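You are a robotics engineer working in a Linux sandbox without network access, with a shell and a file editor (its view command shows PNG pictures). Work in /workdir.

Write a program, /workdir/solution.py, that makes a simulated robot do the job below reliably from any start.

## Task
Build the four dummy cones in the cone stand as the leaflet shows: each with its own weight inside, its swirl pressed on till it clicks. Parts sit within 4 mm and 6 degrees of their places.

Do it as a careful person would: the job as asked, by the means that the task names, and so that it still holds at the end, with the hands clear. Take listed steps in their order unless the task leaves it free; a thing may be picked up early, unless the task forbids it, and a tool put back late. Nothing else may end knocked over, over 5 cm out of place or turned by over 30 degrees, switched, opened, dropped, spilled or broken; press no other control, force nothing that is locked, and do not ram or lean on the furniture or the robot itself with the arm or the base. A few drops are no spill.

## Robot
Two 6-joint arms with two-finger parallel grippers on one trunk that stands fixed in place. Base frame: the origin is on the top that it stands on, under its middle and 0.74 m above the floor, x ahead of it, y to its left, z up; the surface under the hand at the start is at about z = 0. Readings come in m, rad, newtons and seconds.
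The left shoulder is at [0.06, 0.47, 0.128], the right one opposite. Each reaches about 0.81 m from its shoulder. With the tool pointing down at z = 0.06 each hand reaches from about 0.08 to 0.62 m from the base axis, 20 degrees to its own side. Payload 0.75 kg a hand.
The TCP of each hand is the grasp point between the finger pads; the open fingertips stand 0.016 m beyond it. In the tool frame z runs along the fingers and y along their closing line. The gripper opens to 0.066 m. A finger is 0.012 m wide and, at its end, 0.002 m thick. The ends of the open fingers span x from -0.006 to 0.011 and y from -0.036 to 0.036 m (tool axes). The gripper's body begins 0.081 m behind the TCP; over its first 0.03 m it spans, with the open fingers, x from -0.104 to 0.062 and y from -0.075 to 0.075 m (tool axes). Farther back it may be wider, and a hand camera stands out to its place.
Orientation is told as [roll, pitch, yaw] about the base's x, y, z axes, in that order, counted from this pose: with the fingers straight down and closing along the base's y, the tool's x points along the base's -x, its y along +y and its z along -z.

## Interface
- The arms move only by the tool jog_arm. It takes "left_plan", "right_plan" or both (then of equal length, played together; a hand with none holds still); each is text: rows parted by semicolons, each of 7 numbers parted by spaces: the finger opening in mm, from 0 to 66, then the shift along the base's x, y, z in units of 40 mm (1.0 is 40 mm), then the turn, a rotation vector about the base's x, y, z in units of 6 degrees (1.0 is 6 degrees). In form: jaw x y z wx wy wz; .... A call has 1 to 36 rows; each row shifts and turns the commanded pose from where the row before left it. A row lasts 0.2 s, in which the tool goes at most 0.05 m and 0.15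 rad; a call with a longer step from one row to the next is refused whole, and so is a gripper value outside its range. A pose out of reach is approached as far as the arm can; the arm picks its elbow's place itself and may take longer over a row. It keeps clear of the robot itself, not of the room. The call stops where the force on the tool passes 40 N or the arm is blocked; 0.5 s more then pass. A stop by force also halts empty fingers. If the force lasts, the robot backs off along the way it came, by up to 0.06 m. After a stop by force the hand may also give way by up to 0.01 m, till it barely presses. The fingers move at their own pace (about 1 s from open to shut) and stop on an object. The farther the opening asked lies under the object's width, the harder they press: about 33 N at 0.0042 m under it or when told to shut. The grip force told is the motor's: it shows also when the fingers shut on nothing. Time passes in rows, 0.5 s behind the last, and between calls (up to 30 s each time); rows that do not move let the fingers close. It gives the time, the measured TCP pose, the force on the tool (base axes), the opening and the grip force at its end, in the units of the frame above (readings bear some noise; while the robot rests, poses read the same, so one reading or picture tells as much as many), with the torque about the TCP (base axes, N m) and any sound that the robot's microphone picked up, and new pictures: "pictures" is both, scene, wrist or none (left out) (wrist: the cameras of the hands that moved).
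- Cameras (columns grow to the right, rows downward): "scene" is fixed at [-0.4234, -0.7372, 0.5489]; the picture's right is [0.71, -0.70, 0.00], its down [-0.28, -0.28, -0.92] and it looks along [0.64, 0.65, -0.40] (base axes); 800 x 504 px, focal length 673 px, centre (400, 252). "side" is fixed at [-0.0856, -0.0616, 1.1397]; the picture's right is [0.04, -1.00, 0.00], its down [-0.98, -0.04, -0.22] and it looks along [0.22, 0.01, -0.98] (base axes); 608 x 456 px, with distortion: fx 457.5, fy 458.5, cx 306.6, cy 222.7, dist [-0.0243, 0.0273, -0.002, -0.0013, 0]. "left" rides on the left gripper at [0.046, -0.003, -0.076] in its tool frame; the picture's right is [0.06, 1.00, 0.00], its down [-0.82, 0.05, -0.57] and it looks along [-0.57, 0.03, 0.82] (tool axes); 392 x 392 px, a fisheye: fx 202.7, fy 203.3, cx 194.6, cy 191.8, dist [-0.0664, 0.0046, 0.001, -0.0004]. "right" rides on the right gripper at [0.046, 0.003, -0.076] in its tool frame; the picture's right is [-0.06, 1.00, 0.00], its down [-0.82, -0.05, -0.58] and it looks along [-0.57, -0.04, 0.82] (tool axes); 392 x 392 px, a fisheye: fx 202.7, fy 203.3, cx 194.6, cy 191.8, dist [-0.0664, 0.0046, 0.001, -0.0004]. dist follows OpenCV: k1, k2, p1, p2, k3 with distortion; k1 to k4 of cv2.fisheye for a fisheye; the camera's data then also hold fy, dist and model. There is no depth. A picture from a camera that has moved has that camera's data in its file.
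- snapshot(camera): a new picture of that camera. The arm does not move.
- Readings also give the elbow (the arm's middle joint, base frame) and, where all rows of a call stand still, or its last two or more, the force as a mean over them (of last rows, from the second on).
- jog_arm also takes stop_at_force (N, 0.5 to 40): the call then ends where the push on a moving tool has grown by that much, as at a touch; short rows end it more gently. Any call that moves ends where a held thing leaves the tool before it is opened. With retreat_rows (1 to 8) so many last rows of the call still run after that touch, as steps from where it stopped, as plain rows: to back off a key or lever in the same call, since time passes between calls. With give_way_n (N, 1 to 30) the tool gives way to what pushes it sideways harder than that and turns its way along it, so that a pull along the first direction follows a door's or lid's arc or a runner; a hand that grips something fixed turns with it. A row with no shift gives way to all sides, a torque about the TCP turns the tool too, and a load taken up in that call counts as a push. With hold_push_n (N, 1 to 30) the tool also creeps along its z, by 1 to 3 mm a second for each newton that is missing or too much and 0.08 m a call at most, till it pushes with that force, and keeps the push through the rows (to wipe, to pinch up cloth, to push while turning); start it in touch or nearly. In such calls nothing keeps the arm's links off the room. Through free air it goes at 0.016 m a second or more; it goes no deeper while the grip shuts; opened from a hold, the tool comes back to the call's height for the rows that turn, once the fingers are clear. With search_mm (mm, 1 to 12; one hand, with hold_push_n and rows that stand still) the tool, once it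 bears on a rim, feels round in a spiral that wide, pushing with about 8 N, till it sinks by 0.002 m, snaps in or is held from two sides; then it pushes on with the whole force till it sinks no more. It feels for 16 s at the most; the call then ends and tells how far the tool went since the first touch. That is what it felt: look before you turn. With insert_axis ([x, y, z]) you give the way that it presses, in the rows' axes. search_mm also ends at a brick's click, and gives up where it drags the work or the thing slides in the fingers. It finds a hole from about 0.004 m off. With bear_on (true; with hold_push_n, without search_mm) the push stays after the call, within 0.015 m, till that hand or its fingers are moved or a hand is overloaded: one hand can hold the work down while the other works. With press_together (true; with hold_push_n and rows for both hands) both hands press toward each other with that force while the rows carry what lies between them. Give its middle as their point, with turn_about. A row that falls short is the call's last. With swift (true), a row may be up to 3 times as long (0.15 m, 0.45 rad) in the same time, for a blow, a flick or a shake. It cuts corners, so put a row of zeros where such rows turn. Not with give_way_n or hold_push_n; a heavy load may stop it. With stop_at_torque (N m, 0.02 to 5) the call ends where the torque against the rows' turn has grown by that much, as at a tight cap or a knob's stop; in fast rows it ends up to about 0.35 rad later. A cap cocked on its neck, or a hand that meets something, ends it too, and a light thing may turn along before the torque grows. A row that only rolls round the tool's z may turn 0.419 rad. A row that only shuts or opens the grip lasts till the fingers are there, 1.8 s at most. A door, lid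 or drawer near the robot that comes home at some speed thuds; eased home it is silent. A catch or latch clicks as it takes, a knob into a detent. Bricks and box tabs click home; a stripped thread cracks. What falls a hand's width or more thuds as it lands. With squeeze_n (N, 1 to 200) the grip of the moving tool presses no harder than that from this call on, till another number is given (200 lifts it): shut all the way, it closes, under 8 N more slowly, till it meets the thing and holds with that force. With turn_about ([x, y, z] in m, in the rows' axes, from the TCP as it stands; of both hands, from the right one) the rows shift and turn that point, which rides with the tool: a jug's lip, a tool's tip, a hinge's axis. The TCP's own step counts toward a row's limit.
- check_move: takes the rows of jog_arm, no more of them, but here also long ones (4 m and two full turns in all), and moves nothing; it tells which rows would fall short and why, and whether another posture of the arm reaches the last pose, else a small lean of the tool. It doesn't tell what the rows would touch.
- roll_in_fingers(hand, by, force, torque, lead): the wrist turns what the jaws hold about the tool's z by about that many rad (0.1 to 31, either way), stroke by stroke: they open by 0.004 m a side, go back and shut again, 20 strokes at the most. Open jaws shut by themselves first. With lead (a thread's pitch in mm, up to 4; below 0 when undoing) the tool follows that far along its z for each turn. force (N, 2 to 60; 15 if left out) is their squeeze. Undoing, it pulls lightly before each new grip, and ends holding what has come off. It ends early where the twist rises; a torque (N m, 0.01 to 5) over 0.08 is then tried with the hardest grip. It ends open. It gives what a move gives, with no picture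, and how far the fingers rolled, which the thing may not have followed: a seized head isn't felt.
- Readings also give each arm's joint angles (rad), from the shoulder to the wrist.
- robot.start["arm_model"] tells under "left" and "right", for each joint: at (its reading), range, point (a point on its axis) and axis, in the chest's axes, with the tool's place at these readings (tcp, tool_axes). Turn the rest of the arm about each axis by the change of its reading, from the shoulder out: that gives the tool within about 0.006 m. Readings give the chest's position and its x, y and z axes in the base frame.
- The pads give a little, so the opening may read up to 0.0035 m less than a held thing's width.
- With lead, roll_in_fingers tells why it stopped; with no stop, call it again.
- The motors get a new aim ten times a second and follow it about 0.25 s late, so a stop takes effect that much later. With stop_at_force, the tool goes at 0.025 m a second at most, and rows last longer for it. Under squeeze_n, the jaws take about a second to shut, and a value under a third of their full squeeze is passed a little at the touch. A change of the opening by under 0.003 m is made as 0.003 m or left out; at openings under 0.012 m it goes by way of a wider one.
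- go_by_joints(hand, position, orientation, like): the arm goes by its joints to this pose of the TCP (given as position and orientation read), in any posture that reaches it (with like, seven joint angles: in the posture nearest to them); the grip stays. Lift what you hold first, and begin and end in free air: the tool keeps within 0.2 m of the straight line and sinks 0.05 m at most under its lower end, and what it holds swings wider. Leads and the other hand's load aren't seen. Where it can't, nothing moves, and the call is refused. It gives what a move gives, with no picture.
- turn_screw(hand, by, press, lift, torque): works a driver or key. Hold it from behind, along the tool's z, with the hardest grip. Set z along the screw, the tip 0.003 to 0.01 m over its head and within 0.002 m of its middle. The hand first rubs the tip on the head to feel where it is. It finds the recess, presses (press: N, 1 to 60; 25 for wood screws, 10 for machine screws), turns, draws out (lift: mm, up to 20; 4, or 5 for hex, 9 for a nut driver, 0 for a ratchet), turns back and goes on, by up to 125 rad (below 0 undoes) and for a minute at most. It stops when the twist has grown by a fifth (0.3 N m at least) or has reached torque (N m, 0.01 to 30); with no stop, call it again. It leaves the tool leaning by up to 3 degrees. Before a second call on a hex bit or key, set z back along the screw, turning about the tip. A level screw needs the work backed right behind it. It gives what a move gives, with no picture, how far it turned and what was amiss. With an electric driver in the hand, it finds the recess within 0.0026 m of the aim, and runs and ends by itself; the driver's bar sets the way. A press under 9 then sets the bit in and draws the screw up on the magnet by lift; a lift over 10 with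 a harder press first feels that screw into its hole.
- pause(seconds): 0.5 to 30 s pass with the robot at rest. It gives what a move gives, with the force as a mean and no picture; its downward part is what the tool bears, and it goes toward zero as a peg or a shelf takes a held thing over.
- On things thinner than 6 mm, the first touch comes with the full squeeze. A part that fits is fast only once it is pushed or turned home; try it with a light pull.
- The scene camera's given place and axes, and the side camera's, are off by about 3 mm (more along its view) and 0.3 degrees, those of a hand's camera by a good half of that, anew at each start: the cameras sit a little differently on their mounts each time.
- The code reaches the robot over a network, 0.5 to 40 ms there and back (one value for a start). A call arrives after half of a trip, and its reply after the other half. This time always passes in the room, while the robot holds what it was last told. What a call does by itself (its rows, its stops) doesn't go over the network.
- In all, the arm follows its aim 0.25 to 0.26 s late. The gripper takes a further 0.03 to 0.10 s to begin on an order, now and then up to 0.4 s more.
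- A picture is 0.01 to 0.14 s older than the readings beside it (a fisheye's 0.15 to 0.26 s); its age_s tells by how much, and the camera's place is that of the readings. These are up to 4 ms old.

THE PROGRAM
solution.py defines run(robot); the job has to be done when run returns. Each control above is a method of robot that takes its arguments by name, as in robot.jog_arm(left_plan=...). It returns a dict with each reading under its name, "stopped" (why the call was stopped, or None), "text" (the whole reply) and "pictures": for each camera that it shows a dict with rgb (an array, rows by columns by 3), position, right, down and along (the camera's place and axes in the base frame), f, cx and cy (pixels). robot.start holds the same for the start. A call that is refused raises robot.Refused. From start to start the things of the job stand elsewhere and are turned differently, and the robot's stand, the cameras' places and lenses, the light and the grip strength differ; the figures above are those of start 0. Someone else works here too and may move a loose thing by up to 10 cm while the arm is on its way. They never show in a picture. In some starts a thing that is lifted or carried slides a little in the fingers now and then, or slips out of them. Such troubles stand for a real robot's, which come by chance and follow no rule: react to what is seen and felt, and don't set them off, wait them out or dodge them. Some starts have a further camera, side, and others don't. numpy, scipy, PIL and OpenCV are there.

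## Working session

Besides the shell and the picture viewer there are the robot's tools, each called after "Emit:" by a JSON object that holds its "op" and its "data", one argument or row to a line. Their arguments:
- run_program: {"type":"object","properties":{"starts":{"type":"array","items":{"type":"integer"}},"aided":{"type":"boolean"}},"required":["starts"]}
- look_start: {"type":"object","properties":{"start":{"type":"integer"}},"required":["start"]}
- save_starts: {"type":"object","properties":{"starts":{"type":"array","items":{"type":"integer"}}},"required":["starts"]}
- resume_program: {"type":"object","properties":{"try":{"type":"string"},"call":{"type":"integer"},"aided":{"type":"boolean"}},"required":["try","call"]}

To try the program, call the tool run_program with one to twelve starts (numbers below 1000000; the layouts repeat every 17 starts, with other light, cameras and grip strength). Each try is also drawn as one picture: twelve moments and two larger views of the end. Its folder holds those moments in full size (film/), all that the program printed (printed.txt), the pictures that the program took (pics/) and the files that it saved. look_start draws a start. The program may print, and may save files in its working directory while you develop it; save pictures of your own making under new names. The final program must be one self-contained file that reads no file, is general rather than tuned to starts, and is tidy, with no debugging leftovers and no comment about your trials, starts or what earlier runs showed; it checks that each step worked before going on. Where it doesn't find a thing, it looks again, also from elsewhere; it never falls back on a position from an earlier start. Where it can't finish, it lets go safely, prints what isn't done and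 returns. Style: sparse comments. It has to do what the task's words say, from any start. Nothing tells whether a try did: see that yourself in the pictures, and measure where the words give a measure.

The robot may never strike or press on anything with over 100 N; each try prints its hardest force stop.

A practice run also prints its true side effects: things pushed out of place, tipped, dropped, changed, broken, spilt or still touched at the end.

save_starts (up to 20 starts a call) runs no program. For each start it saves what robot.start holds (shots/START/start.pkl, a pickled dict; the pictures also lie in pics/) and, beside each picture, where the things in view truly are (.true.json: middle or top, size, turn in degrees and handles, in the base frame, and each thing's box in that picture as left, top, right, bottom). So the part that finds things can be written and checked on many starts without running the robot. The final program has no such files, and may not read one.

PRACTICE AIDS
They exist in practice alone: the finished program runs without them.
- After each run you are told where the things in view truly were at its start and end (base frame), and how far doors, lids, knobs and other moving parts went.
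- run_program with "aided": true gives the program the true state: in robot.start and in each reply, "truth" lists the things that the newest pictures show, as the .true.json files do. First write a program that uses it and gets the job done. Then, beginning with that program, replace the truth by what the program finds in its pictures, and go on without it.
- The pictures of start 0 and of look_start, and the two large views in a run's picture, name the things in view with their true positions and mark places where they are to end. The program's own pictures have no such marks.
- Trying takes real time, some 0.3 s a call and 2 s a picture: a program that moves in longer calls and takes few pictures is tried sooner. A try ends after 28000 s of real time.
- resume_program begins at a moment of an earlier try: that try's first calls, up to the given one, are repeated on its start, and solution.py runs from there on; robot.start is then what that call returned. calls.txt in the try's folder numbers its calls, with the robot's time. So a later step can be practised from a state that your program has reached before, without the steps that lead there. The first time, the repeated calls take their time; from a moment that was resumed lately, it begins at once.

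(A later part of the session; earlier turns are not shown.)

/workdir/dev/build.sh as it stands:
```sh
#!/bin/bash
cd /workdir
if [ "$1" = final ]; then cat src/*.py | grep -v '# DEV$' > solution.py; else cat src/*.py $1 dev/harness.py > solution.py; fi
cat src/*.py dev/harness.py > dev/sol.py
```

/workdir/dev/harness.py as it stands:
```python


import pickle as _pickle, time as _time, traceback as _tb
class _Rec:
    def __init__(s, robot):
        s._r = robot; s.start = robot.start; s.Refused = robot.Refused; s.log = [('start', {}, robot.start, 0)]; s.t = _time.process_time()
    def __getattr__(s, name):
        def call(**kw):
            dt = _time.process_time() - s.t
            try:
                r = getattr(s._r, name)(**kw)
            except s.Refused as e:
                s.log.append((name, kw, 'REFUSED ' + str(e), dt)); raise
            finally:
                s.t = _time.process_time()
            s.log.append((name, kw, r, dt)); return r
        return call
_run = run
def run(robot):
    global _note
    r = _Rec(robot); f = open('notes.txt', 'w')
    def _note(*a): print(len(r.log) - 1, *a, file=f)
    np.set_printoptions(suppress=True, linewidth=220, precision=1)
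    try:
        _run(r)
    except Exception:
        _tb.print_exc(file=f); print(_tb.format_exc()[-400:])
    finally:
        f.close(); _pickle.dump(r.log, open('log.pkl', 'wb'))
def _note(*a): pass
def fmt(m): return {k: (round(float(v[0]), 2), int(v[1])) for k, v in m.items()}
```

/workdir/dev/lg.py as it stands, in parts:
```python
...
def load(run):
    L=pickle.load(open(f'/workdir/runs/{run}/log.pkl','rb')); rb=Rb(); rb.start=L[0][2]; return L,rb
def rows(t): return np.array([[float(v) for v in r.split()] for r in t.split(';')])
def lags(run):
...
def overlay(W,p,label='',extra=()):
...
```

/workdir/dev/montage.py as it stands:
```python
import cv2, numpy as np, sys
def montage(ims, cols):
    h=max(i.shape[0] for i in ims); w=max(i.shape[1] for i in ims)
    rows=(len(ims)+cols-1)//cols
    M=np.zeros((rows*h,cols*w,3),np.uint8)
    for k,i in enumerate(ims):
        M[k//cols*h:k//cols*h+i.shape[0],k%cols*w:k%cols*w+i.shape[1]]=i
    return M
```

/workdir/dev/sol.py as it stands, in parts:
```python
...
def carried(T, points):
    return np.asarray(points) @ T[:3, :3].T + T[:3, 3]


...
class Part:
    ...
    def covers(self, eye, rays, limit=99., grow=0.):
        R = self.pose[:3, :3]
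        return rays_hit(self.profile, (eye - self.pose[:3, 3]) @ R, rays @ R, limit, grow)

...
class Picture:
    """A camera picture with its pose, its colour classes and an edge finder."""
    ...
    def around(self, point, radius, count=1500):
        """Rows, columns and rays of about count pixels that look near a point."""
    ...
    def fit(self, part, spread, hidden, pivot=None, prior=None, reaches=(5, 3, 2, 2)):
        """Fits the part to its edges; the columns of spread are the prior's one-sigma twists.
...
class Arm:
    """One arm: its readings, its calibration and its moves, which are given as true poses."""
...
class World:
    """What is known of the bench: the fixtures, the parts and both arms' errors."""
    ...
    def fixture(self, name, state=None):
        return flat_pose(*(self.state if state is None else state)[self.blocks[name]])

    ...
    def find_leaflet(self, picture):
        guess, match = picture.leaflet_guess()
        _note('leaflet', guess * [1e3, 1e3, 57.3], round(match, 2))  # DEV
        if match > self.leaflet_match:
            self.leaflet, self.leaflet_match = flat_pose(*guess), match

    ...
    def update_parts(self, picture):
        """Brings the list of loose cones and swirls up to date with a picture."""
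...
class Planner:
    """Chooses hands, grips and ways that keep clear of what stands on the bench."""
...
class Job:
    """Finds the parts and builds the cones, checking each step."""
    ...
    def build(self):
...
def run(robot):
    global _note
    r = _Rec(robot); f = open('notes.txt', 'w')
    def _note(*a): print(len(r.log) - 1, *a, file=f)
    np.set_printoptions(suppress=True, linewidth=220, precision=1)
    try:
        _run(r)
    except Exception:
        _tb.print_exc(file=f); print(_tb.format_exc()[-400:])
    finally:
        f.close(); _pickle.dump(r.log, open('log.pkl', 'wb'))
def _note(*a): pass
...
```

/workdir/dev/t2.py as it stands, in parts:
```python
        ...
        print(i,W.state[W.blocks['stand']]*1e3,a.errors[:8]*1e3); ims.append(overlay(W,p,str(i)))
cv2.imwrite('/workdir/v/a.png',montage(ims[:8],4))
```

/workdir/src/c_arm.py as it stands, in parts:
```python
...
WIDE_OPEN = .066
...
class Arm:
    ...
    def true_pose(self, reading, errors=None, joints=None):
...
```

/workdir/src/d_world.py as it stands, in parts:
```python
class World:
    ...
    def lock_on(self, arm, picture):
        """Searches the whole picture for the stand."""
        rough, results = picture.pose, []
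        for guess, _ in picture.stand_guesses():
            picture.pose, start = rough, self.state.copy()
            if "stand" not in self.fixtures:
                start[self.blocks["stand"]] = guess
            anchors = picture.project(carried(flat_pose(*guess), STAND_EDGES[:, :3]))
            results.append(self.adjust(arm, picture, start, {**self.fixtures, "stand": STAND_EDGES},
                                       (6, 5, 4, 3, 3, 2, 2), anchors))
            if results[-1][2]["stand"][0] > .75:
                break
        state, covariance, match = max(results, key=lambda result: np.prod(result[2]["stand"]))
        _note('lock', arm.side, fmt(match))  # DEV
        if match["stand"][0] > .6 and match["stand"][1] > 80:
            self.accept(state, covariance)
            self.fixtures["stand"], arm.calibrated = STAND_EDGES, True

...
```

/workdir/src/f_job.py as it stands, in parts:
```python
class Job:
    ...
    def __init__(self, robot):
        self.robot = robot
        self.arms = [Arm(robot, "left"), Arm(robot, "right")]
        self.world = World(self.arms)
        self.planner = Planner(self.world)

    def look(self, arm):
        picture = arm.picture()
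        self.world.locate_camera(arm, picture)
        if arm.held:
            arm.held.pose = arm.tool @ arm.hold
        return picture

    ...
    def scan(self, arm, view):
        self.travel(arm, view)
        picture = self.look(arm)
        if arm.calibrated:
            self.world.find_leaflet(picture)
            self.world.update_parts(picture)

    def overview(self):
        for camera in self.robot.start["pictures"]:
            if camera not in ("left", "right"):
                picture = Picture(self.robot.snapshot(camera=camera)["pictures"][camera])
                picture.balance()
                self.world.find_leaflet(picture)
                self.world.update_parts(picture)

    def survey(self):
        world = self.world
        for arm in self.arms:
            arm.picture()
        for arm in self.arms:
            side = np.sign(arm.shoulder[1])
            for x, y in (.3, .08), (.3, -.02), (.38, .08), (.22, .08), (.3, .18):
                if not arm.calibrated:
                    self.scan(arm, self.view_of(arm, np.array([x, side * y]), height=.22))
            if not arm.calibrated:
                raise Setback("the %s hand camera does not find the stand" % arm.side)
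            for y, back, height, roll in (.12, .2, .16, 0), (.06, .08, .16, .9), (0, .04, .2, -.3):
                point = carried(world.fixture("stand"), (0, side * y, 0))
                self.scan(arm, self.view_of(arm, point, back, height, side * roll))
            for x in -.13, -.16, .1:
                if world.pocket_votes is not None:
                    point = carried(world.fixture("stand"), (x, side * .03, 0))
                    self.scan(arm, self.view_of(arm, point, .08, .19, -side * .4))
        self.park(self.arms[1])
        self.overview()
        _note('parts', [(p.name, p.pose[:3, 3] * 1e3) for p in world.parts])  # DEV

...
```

```bash
cd /workdir/dev; cat > replay.py <<'EOF'
# replays a logged run through the program that made it and draws what it believed
import sys,pickle,importlib.util,os
from lg import overlay,montage,np,cv2
run=sys.argv[1]; want=set(eval(sys.argv[2])) if len(sys.argv)>2 else set()
src=f'/workdir/runs/{run}/sol.py'
if not os.path.exists(src) or os.environ.get('NEW'): src='/workdir/dev/sol.py'
spec=importlib.util.spec_from_file_location('old',src); S=importlib.util.module_from_spec(spec); spec.loader.exec_module(S)
L=pickle.load(open(f'/workdir/runs/{run}/log.pkl','rb'))
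class End(BaseException): pass
class Rb:
    start=L[0][2]; i=0
    class Refused(Exception): pass
    def __getattr__(s,name):
        def call(**kw):
            s.i+=1
            if s.i>=len(L) or (want and s.i>max(want)): raise End
            n,k,r,d=L[s.i]
            if n!=name: print('diverged at',s.i,n,name); raise End
            if isinstance(r,str): raise s.Refused(r)
            return r
        return call
rb=Rb(); ims=[]; pend=[]
J=S.Job(rb); init=S.Picture.__init__
def flush():
    for i,p in pend: ims.append(overlay(J.world,p,str(i)))
    pend.clear()
def hook(s,d):
    flush(); init(s,d)
    if rb.i in want: pend.append((rb.i,s))
S.Picture.__init__=hook
rd=S.Arm.read
def read(s,r): flush(); rd(s,r)
S.Arm.read=read
if os.environ.get('V'): S._note=lambda *a: print(rb.i,*a) if rb.i in want else None
try: J.build()
except End: pass
except Exception as e: print(repr(e))
flush()
if ims: cv2.imwrite('/workdir/v/a.png',montage(ims,min(len(ims),int(os.environ.get('C',4)))))
EOF
OMP_NUM_THREADS=1 python3 replay.py 009_start5 "range(224,240)"; python3 - <<'EOF'
from lg import *
L,_=load('009_start5')
for i in range(229,239):
    print(i,[(t['name'][-5:],t['centre'],t['tilt']) for t in L[i][2]['truth'] if abs(t['centre'][1]+.04)<.02],L[i][2]['right_wrist_force'])
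EOF
cd ..; python3 - <<'EOF'
p='/workdir/dev/harness.py'; s=open(p).read()
s=s.replace("        f.close();","        import shutil, inspect\n        try: shutil.copy(inspect.getfile(_run), 'sol.py')\n        except Exception as e: print(e)\n        f.close();").replace("[-400:]","[-150:]")
open(p,'w').write(s)
EOF
```

```text
Setback('the right arm does not get to its place')
229 [(' cone', [0.34, -0.04, 0.043], 0), ('eight', [0.34, -0.039, 0.049], 0)] [0.6, -0.2, 8.6]
230 [(' cone', [0.34, -0.04, 0.043], 0), ('eight', [0.34, -0.039, 0.049], 0)] [-0.8, 1.8, -3.9]
231 [(' cone', [0.34, -0.04, 0.043], 0), ('eight', [0.34, -0.039, 0.049], 0), ('swirl', [0.345, -0.035, 0.126], 1)] [1.2, 1.7, 1.7]
232 [(' cone', [0.34, -0.04, 0.043], 0), ('eight', [0.338, -0.041, 0.049], 3), ('swirl', [0.341, -0.039, 0.124], 1)] [5.9, 8.3, 1.8]
233 [(' cone', [0.339, -0.04, 0.043], 1), ('eight', [0.338, -0.041, 0.049], 4), ('swirl', [0.34, -0.039, 0.123], 1)] [4.6, 4.7, 16.4]
234 [(' cone', [0.339, -0.04, 0.043], 1), ('eight', [0.337, -0.041, 0.049], 5), ('swirl', [0.339, -0.039, 0.123], 2)] [-1.6, -1.9, 9.6]
235 [(' cone', [0.339, -0.04, 0.043], 1), ('eight', [0.337, -0.041, 0.049], 5), ('swirl', [0.339, -0.039, 0.123], 2)] [-4.0, -5.7, 13.7]
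236 [(' cone', [0.339, -0.04, 0.043], 1), ('eight', [0.337, -0.041, 0.049], 5), ('swirl', [0.34, -0.037, 0.122], 4)] [0.4, 2.0, 18.5]
237 [(' cone', [0.34, -0.039, 0.043], 0), ('eight', [0.339, -0.04, 0.049], 3), ('swirl', [0.342, -0.037, 0.112], 11)] [-0.5, 0.4, 24.1]
238 [(' cone', [0.34, -0.041, 0.043], 0), ('eight', [0.339, -0.041, 0.049], 3), ('swirl', [0.342, -0.038, 0.112], 12)] [1.7, 2.7, 0.2]
```

View /workdir/v/a.png

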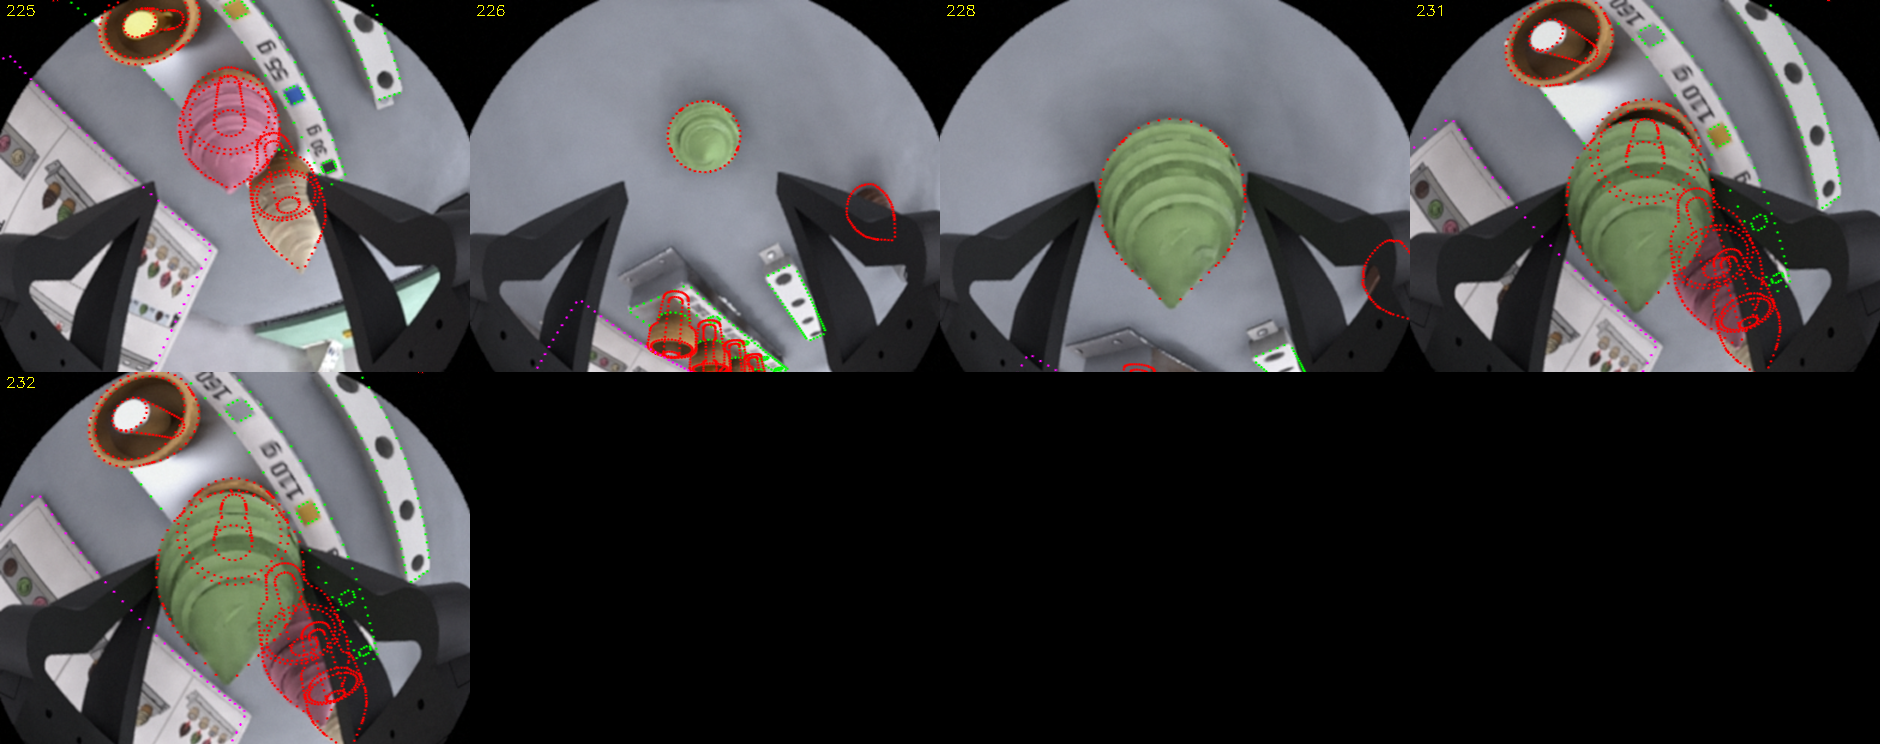

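```bash
cd /workdir/dev; for s in 4 5 6; do cp sol.py ../runs/009_start$s/sol.py; done; cat > t3.py <<'EOF'
from lg import *
for run in '009_start4','009_start5','009_start6':
  O=lags(run)
  for side in 'left','right':
    o=[x for x in O if x[0]==side]
    for j in range(6):
        D=[]
        for a,b in zip(o[:-1],o[1:]):
            if a[3][j]*b[3][j]<0 and min(abs(a[3][j]),abs(b[3][j]))>.003 and b[2]<9:
                D.append((b[5][1],(b[4][j]-a[4][j])*np.sign(b[3][j])*500))
        D=np.array(D).reshape(-1,2)
        if j in (1,2): print(run,side,j,' '.join('%.2f:%.0f'%tuple(d) for d in D[np.argsort(D[:,0])]))
        else: print(run,side,j,len(D),np.percentile(D[:,1],[25,50,75]) if len(D) else '')
EOF
python3 t3.py; cat > t4.py <<'EOF'
import re,sys
src=open('replay.py').read().replace("try: J.build()","""det=S.World.detect
def detect(s,p,name):
    F=det(s,p,name); T=[t for n,k,r,d in L[:rb.i+1] for t in r.get('truth') or []]
    for f in F:
        e=min(np.linalg.norm(f.middle-t['centre']) for t in T); v=f.middle-p.eye
        G.append((e>.025,*f.quality,np.linalg.norm(v),-v[2]/np.linalg.norm(v),p.fisheye))
        if e>.025: print(rb.i,name,f.middle*1e3,np.array(G[-1])*100)
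    return F
G=[]; S.World.detect=detect
try: J.build()""")
exec(src); G=np.array(G); print(np.percentile(G[(G[:,0]==0)&(G[:,-1]==1)],[0,5,25,50],axis=0)*100); print(np.percentile(G[(G[:,0]==0)&(G[:,-1]==0)],[0,50],axis=0)*100)
EOF
for s in 4 5 6; do OMP_NUM_THREADS=1 python3 t4.py 009_start$s; done
```

```text
009_start4 left 0 8 [-0.3  1.1  1.8]
009_start4 left 1 0.21:16 0.21:11 0.21:-9 0.28:14 0.30:14 0.30:11 0.35:18 0.41:-1 0.41:19 0.48:21 0.48:18 0.48:0 0.54:24 0.54:-0 0.54:20 0.54:21 0.54:-9 0.54:21 0.54:-3 0.54:19 0.58:23 0.61:2 0.61:1
009_start4 left 2 0.21:3 0.30:-2 0.37:9 0.41:-1 0.42:7 0.48:-3 0.48:7 0.48:-1 0.53:4 0.53:11 0.54:6 0.54:7 0.54:0 0.54:3 0.54:1 0.54:2 0.58:16 0.58:7 0.61:4 0.61:1 0.61:2 0.61:5 0.61:10
009_start4 left 3 19 [-1.   0.2  1. ]
009_start4 left 4 31 [0.4 2.2 4.4]
009_start4 left 5 17 [-0.9  0.7  2.7]
009_start4 right 0 1 [-0.4 -0.4 -0.4]
009_start4 right 1 0.29:8 0.37:19 0.39:-0 0.49:25 0.49:19 0.49:4 0.50:19 0.50:21 0.57:27 0.57:-3 0.57:23 0.62:18 0.62:26 0.63:22
009_start4 right 2 0.29:4 0.31:-2 0.37:-5 0.49:-0 0.49:9 0.49:5 0.49:1 0.49:-6 0.50:4 0.57:6 0.57:3 0.57:10 0.57:6 0.62:1 0.63:2
009_start4 right 3 8 [-2.2  1.2  2.5]
009_start4 right 4 21 [0.7 2.3 3.9]
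009_start4 right 5 12 [2.2 2.9 4.8]
009_start5 left 0 4 [0.3 0.9 1.6]
009_start5 left 1 0.27:2 0.29:2 0.40:16 0.40:13 0.45:-3 0.45:17 0.45:20 0.52:20 0.52:21 0.52:21 0.52:25 0.53:21 0.53:20 0.65:-1 0.65:25
009_start5 left 2 0.40:2 0.41:7 0.45:6 0.45:3 0.45:1 0.45:4 0.45:5 0.46:3 0.51:8 0.52:1 0.52:3 0.52:2 0.52:9 0.52:-2 0.52:10 0.53:10 0.53:6 0.65:5 0.65:0 0.65:-2
009_start5 left 3 14 [-0.5  0.4  0.8]
009_start5 left 4 25 [1.7 2.5 4. ]
009_start5 left 5 18 [0.  1.6 2.9]
009_start5 right 0 6 [-0.2  1.9  3.1]
009_start5 right 1 0.24:19 0.25:11 0.32:8 0.41:19 0.46:21 0.50:20 0.52:17 0.52:19 0.52:23 0.52:19 0.52:23 0.52:26 0.58:21 0.65:20
009_start5 right 2 0.24:4 0.25:7 0.32:4 0.41:4 0.45:2 0.50:9 0.51:4 0.52:-2 0.52:5 0.52:1 0.52:4 0.52:2 0.52:2 0.52:-2 0.52:4 0.53:13 0.58:-1 0.65:-3 0.65:6 0.65:4 0.65:11
009_start5 right 3 20 [-1.1 -0.5  0.5]
009_start5 right 4 30 [1.1 2.8 4. ]
009_start5 right 5 17 [-1.8 -0.2  1.8]
009_start6 left 0 8 [-1.4  1.1  4.4]
009_start6 left 1 0.16:9 0.16:13 0.21:-6 0.23:14 0.23:9 0.39:16 0.39:15 0.40:20 0.42:18 0.42:16 0.42:19 0.42:-2 0.42:-3 0.48:20 0.49:19 0.49:20 0.49:18 0.49:19 0.51:19 0.55:23 0.55:-2 0.56:6 0.56:-3 0.62:22 0.63:22 0.63:-3
009_start6 left 2 0.21:4 0.35:6 0.39:2 0.39:11 0.40:7 0.40:9 0.42:4 0.42:8 0.49:8 0.49:5 0.51:7 0.56:7 0.56:5 0.62:7 0.63:-6 0.63:6 0.63:-2 0.63:-5
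009_start6 left 3 11 [-1.8 -0.2  0.5]
009_start6 left 4 25 [0.9 2.3 4.3]
009_start6 left 5 24 [-1.9  0.1  2. ]
009_start6 right 0 7 [-1.4  0.7  2.1]
009_start6 right 1 0.22:21 0.22:13 0.22:4 0.22:10 0.29:15 0.29:3 0.42:0 0.42:21 0.50:-1 0.56:8 0.56:19 0.64:30
009_start6 right 2 0.21:9 0.22:10 0.40:4 0.40:7 0.42:-4 0.50:-2 0.50:-1 0.52:9 0.56:0 0.64:13
009_start6 right 3 15 [-1.1 -0.4  0.4]
009_start6 right 4 16 [0.9 2.8 6.7]
009_start6 right 5 14 [0.1 1.8 2.5]
14 cream [ 451.1 -170.9   34.2] [100.   71.6  71.6  72.7  56.4  25.2 100. ]
16 cream [ 507.9 -228.2   35.2] [100.   70.2  67.7  59.1  63.2  14.7 100. ]
[[  0.   73.2  57.5  80.2   8.1  21.  100. ]
 [  0.   77.4  72.3  85.    8.3  34.4 100. ]
 [  0.   92.8  86.3  92.9  16.8  50.3 100. ]
 [  0.   96.9  95.1  97.9  28.7  74.5 100. ]]
[[  0.   76.8  76.8  79.8  66.9  22.2   0. ]
 [  0.   97.5  97.5  99.  112.2  92.1   0. ]]
12 cream [ 445.3 -147.9   34.4] [100.   65.2  65.2  78.7 200.1  34.6   0. ]
Setback('the right arm does not get to its place')
[[  0.   78.7  49.6  63.5   7.8  29.2 100. ]
 [  0.   87.4  53.6  80.   10.1  30.4 100. ]
 [  0.   93.3  87.8  94.5  17.6  49.7 100. ]
 [  0.   96.9  95.4  97.4  28.2  67.9 100. ]]
[[  0.   82.8  77.4  90.8 134.7  34.3   0. ]
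 [  0.   98.5  98.5 100.  149.3  89.8   0. ]]
5 cream [ 284.1 -375.8   35.2] [100.   98.   98.   95.9  52.4  45.  100. ]
5 green [ 369.1 -299.6   34.7] [100.   99.2  99.2 100.   46.4  50.9 100. ]
5 brown [ 488.6 -177.7   34.7] [100.   92.8  92.8 100.   40.9  57.7 100. ]
162 green [ 545.5 -158.4   34.7] [100.  100.   88.8  52.6  44.1   9.  100. ]
Setback('the left arm was stopped on its way')
[[  0.   71.8  52.4  38.8   7.7  17.  100. ]
 [  0.   83.2  62.7  85.4   9.6  27.3 100. ]
 [  0.   94.6  88.6  95.6  17.6  43.8 100. ]
 [  0.   98.5  96.9  97.7  28.6  69.3 100. ]]
[[  0.   78.   68.8  83.2 106.2  29.8   0. ]
 [  0.   97.   97.   98.6 117.5  89.8   0. ]]
```

```bash
cd /workdir/dev; cat > t5.py <<'EOF'
import re,sys
src=open('replay.py').read().replace("try: J.build()","""fit=S.Picture.fit; G={}
def f(s,part,*a,**k):
    q=fit(s,part,*a,**k)
    if s.fisheye and np.linalg.norm(part.middle-s.eye)<.2:
        r,c,rays=s.around(part.middle,.07); m=part.covers(s.eye,rays,grow=-.001)&~part.covers(s.eye,rays,grow=-.004)&(s.clear[r,c]>0)
        if m.sum()>5 and part.place!='stand': G.setdefault(part.name,[]).append(np.median(s.tone[r[m],c[m]],0))
    return q
S.Picture.fit=f
try: J.build()""")
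exec(src)
print({k:np.median(v,0).round().tolist() for k,v in G.items()})
EOF
for s in 4 5 6; do OMP_NUM_THREADS=1 python3 t5.py 009_start$s; done; OMP_NUM_THREADS=1 python3 replay.py 009_start4 "[22,34,86,92,101,108,114,121,145,233,243,268]"
```

```text
{'cone': [100.0, 50.0, 82.0], 'brass': [101.0, 33.0, 87.0], 'steel': [106.0, 4.0, 5.0], 'blue': [75.0, -22.0, -56.0], 'black': [61.0, 4.0, 4.0], 'cream': [135.0, 16.0, 43.0], 'pink': [109.0, 72.0, 21.0], 'green': [76.0, -18.0, 36.0], 'brown': [49.0, 29.0, 27.0]}
Setback('the right arm does not get to its place')
{'cone': [118.0, 60.0, 98.0], 'brass': [88.0, 46.0, 101.0], 'blue': [73.0, -25.0, -69.0], 'steel': [96.0, 5.0, 6.0], 'black': [55.0, 1.0, -0.0], 'cream': [130.0, 14.0, 37.0], 'pink': [111.0, 72.0, 21.0], 'green': [106.0, -27.0, 51.0]}
Setback('the left arm was stopped on its way')
{'cone': [122.0, 66.0, 111.0], 'brass': [85.0, 49.0, 101.0], 'blue': [69.0, -25.0, -64.0], 'black': [55.0, 2.0, 2.0], 'steel': [105.0, 5.0, 5.0], 'cream': [122.0, 19.0, 42.0], 'pink': [115.0, 79.0, 27.0], 'brown': [58.0, 28.0, 27.0]}
```

View /workdir/v/a.png

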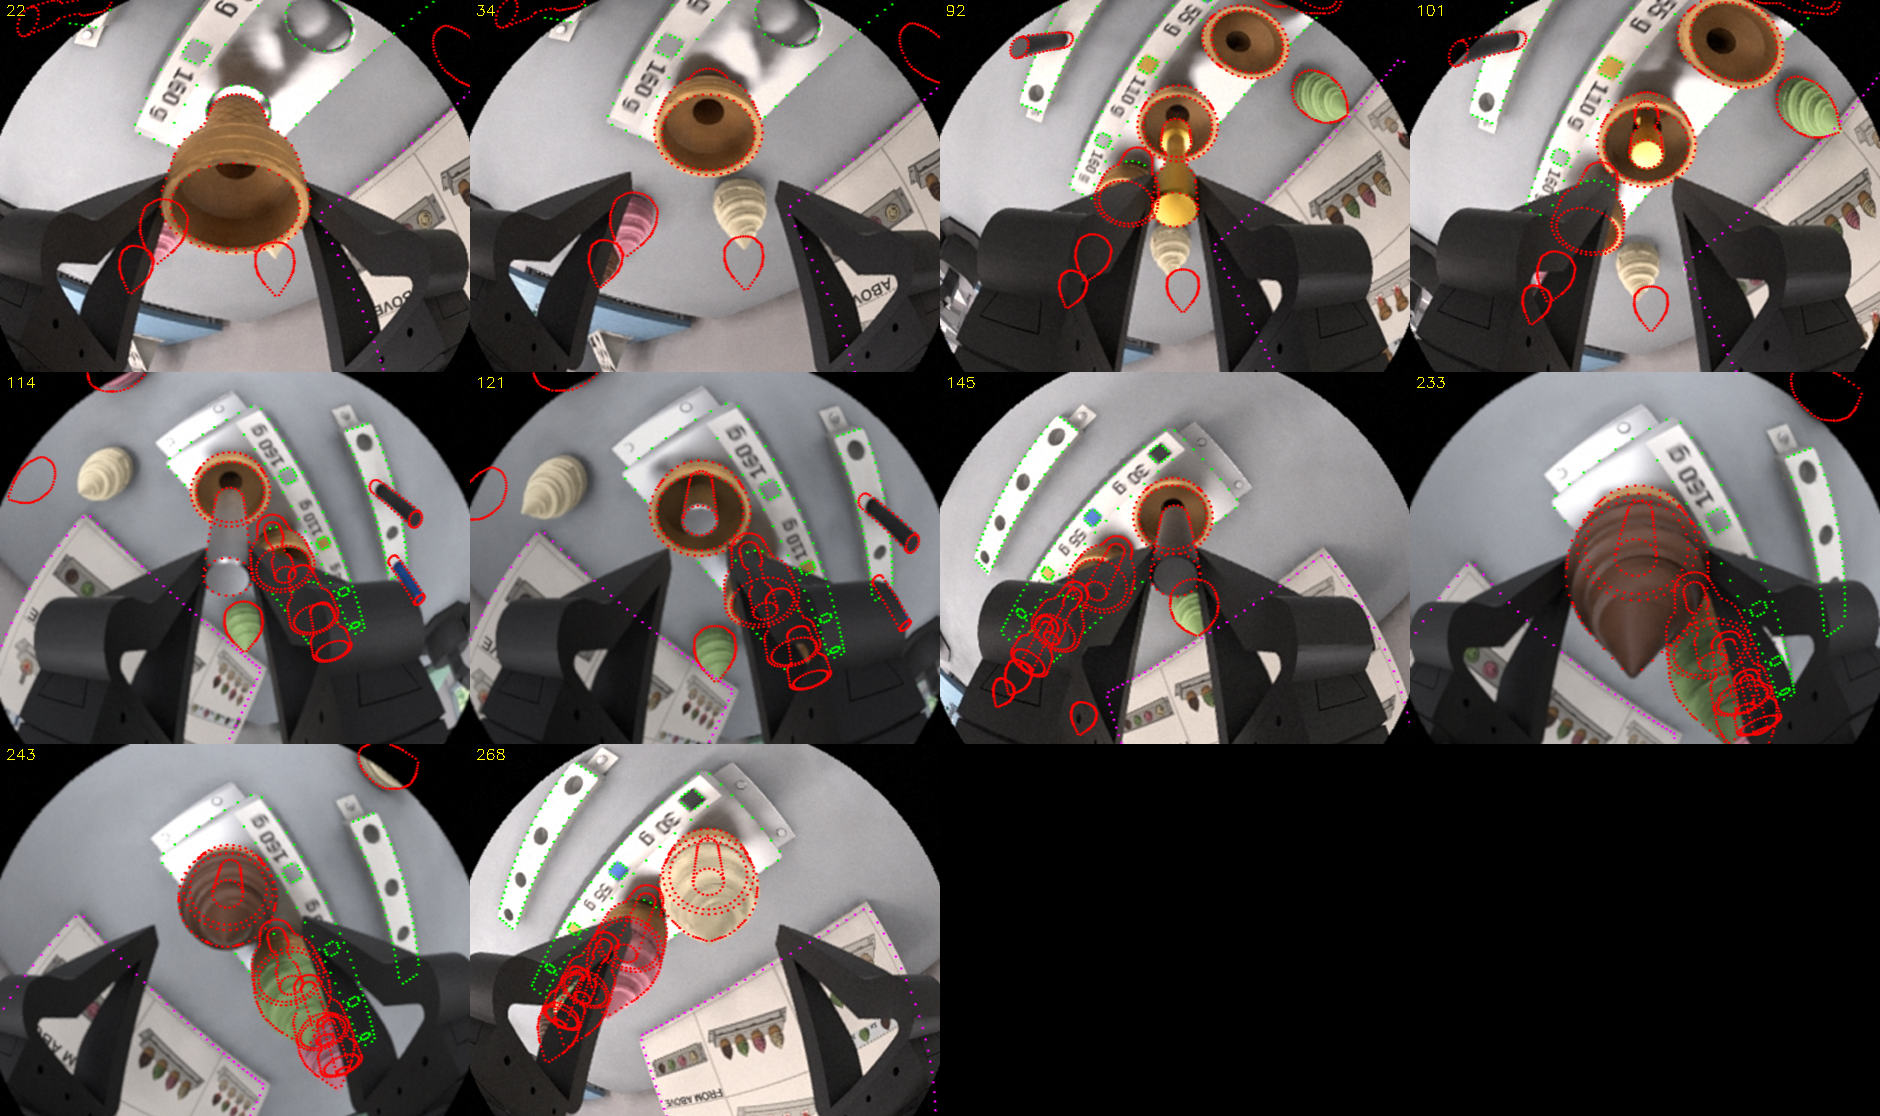

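```bash
cd /workdir; sed -i 's/for guess, _ in picture.stand_guesses/for guess in picture.stand_guesses/' src/d_world.py; sed -i 's/except Exception as e: print(repr(e))/except Exception as e: import traceback; print(traceback.format_exc()[-700:])/' dev/replay.py; bash dev/build.sh; cd dev; NEW=1 V=1 OMP_NUM_THREADS=1 python3 replay.py 009_start6 "range(0,30)" | cut -c1-250
```

```text
0 route 0.22 124 26
1 route 0.22 133 11
2 lock left {'stand': (0.89, 158)}
2 votes [ 0.  0.  0.  9.  0.  0.  0.  0.  0.  0.  0.  0.  0.  0.  0. 10.]
2 rack {'stand': (0.89, 158), 'rack': (0.43, 18)} []
2 votes [ 0.   0.   0.  10.   0.7  0.   0.   9.3  3.7  0.   0.   6.3  0.9  0.   0.   9.1]
2 rack {'stand': (0.88, 157), 'rack': (0.86, 6)} []
2 votes [ 0.   0.   0.   9.1  0.   0.   0.   7.3  0.   0.   0.   7.1  0.   0.   0.  10. ]
2 rack {'stand': (0.89, 159), 'rack': (0.26, 13)} []
2 route 0.16 67 6
3 track left True {'stand': (0.96, 214)} [ 0.1  0.  -0.   0.5 -0.5  0.1]
3 votes [ 0.4  0.   0.   9.6  0.   0.   0.  10.   0.   0.1  0.   9.7  0.3  0.   0.1  7.9]
3 rack {'stand': (0.96, 214), 'rack': (0.36, 9)} []
3 votes [ 0.   0.   0.  10.   0.   0.7  0.   8.9  0.7  0.   0.   8.3  0.   0.   0.   9.5]
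3 rack {'stand': (0.96, 215), 'rack': (0.0, 0)} []
3 votes [ 0.   0.5  0.   9.1  0.6  0.   0.1  8.1  0.   0.   0.   9.7  0.   0.   0.  10. ]
3 rack {'stand': (0.96, 215), 'rack': (0.0, 0)} []
3 leaflet [488.  72.   0.]
3 route 0.16 73 13
4 track left True {'stand': (0.86, 100)} [ 0.   0.2 -0.   0.5 -0.  -0.2]
4 votes [ 0.  10.   0.   0.   0.   0.   0.  10.   9.4  0.   0.   0.6  0.   0.   8.3  0. ]
4 rack {'stand': (0.84, 98), 'rack': (0.9, 45)} ['blue', 'steel', 'black', 'brass']
4 leaflet [492.  76.   0.]
4 route 0.15 67 15
5 track left True {'stand': (0.83, 185), 'rack': (1.0, 27)} [ 0.1  0.1 -0.   0.6 -0.1  0.1]
5 leaflet [492.  76.   0.]
5 route 0.2 109 24
6 route 0.22 133 17
7 lock right {'stand': (0.94, 210), 'rack': (0.33, 5)}
7 route 0.16 73 5
8 track right True {'stand': (0.9, 202), 'rack': (1.0, 7)} [ 0.1  0.   0.  -0.2 -0.1  0.3]
8 leaflet [480.  92.   0.]
8 route 0.16 67 13
9 track right True {'stand': (0.83, 103), 'rack': (0.95, 41)} [ 0.1 -0.2  0.2 -0.2 -0.2 -0.8]
9 leaflet [480.  92.   0.]
9 route 0.15 67 15
10 track right True {'stand': (0.83, 186), 'rack': (1.0, 27)} [ 0.  -0.1  0.2 -0.3  0.4  0.1]
10 leaflet [480.  92.   0.]
10 route 0.2 112 25
12 leaflet [480.  92.   0.]
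13 leaflet [476.  80.   0.]
13 parts [('blue', 158.0, 91.0), ('steel', 157.0, 31.0), ('black', 157.0, -29.0), ('brass', 156.0, -89.0), ('cone', 191.0, 281.0), ('cone', 367.0, 213.0), ('cone', 210.0, 410.0), ('cone', 29.0, 111.0), ('cream', 254.0, -381.0), ('pink', 120.0, -187.0
13 PLAN cone 2 0.2 left 10 None
13 route 0.12 27 11
14 track left False {'stand': (0.81, 50), 'rack': (0.87, 20)} [-0.  -0.  -0.2  0.1  0.8  0.2]
14 SETBACK the cone is not where it was [None, None]
15 route 0.1 21 11
16 track left False {'stand': (0.41, 9), 'rack': (0.94, 16)} [ 0.   0.  -0.  -0.1 -0.   0.1]
16 route 0.11 22 15
diverged at 18 jog_arm snapshot
```

```bash
cd /workdir/dev; python3 - <<'EOF'
from ed import *
cut('f_job.py','''        picture = self.look(arm)
        if arm.calibrated:''','    def overview','''        picture = self.look(arm)
        self.unread.append((arm, arm.reading, picture))

    def read_pictures(self):
        """Looks for the leaflet and the loose parts, with the latest calibration."""
        for arm, reading, picture in self.unread:
            if arm:
                picture.pose = arm.true_pose(reading) @ arm.mount
            self.world.find_leaflet(picture)
        for _, _, picture in self.unread:
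            self.world.update_parts(picture)
        self.unread = []

''')
sub('f_job.py',('''            return None
        arm.jaw = WIDE_OPEN''','''            return
        arm.jaw = WIDE_OPEN'''),
('''                self.world.find_leaflet(picture)
                self.world.update_parts(picture)

    def survey''','''                self.unread.append((None, None, picture))
        self.read_pictures()

    def survey'''),
('''        world = self.world

        def study(*view):
            picture = self.scan(*view)
            if picture:
                world.find_leaflet(picture)

''','''        world = self.world
'''),
('study(arm, carried(world.fixture("stand"), (0, side * y, 0)), back, height, side * roll)','''point = carried(world.fixture("stand"), (0, side * y, 0))
                self.scan(arm, point, back, height, side * roll)'''),
('study(arm, carried(world.fixture("stand"), (x, 0, 0)), .03, .19, arm.outward * roll)','''point = carried(world.fixture("stand"), (x, 0, 0))
                    self.scan(arm, point, .03, .19, arm.outward * roll)'''),
('''                self.scan(*view)
''','''                self.scan(*view)
                self.read_pictures()
'''),
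('''                    self.scan(arm, point, .03, .25)
''','''                    self.scan(arm, point, .03, .25)
                    self.read_pictures()
'''),
('''        self.hints = []
        for arm in self.arms:
            arm.picture()''','''        for arm in self.arms:
            arm.picture()'''),
('''        self.planner = Planner(self.world)
''','''        self.planner = Planner(self.world)
        self.unread, self.hints, self.trouble = [], [], None
'''),
('''        if self.lacking([kind]):
            self.search([kind])
''','''        self.search([kind])
        if self.lacking([kind]): raise RuntimeError('lost %s' % self.lacking([kind]))  # DEV
'''))
EOF
cd ..; bash dev/build.sh; cd dev; NEW=1 V=1 OMP_NUM_THREADS=1 python3 replay.py 009_start6 "range(13,30)" | cut -c1-350
```

```text
13 leaflet [468.  72.  -2.]
13 leaflet [472.  76.  -4.]
13 leaflet [472.  76.  -4.]
13 leaflet [472.  76.  -4.]
13 leaflet [468.  80.  -2.]
13 leaflet [468.  80.  -2.]
13 leaflet [468.  80.  -2.]
13 leaflet [468.  80.  -2.]
13 leaflet [468.  80.  -2.]
13 leaflet [468.  80.  -2.]
13 parts [('blue', 158.0, 91.0), ('steel', 157.0, 31.0), ('black', 157.0, -29.0), ('brass', 156.0, -89.0), ('cone', 191.0, 281.0), ('cone', 367.0, 213.0), ('cone', 207.0, 405.0), ('cone', 29.0, 111.0), ('cream', 254.0, -381.0), ('pink', 119.0, -188.0), ('green', 340.0, -307.0), ('brown', 461.0, -188.0)]
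13 PLAN cone 2 0.2 left 10 None
13 route 0.12 27 11
14 track left False {'stand': (0.81, 50), 'rack': (0.87, 20)} [-0.  -0.  -0.2  0.1  0.8  0.2]
14 SETBACK the cone is not where it was [None, None]
15 route 0.1 21 11
16 track left False {'stand': (0.41, 9), 'rack': (0.94, 16)} [ 0.   0.  -0.  -0.1 -0.   0.1]
16 leaflet [468.  80.  -2.]
16 route 0.11 22 15
diverged at 18 jog_arm snapshot
```

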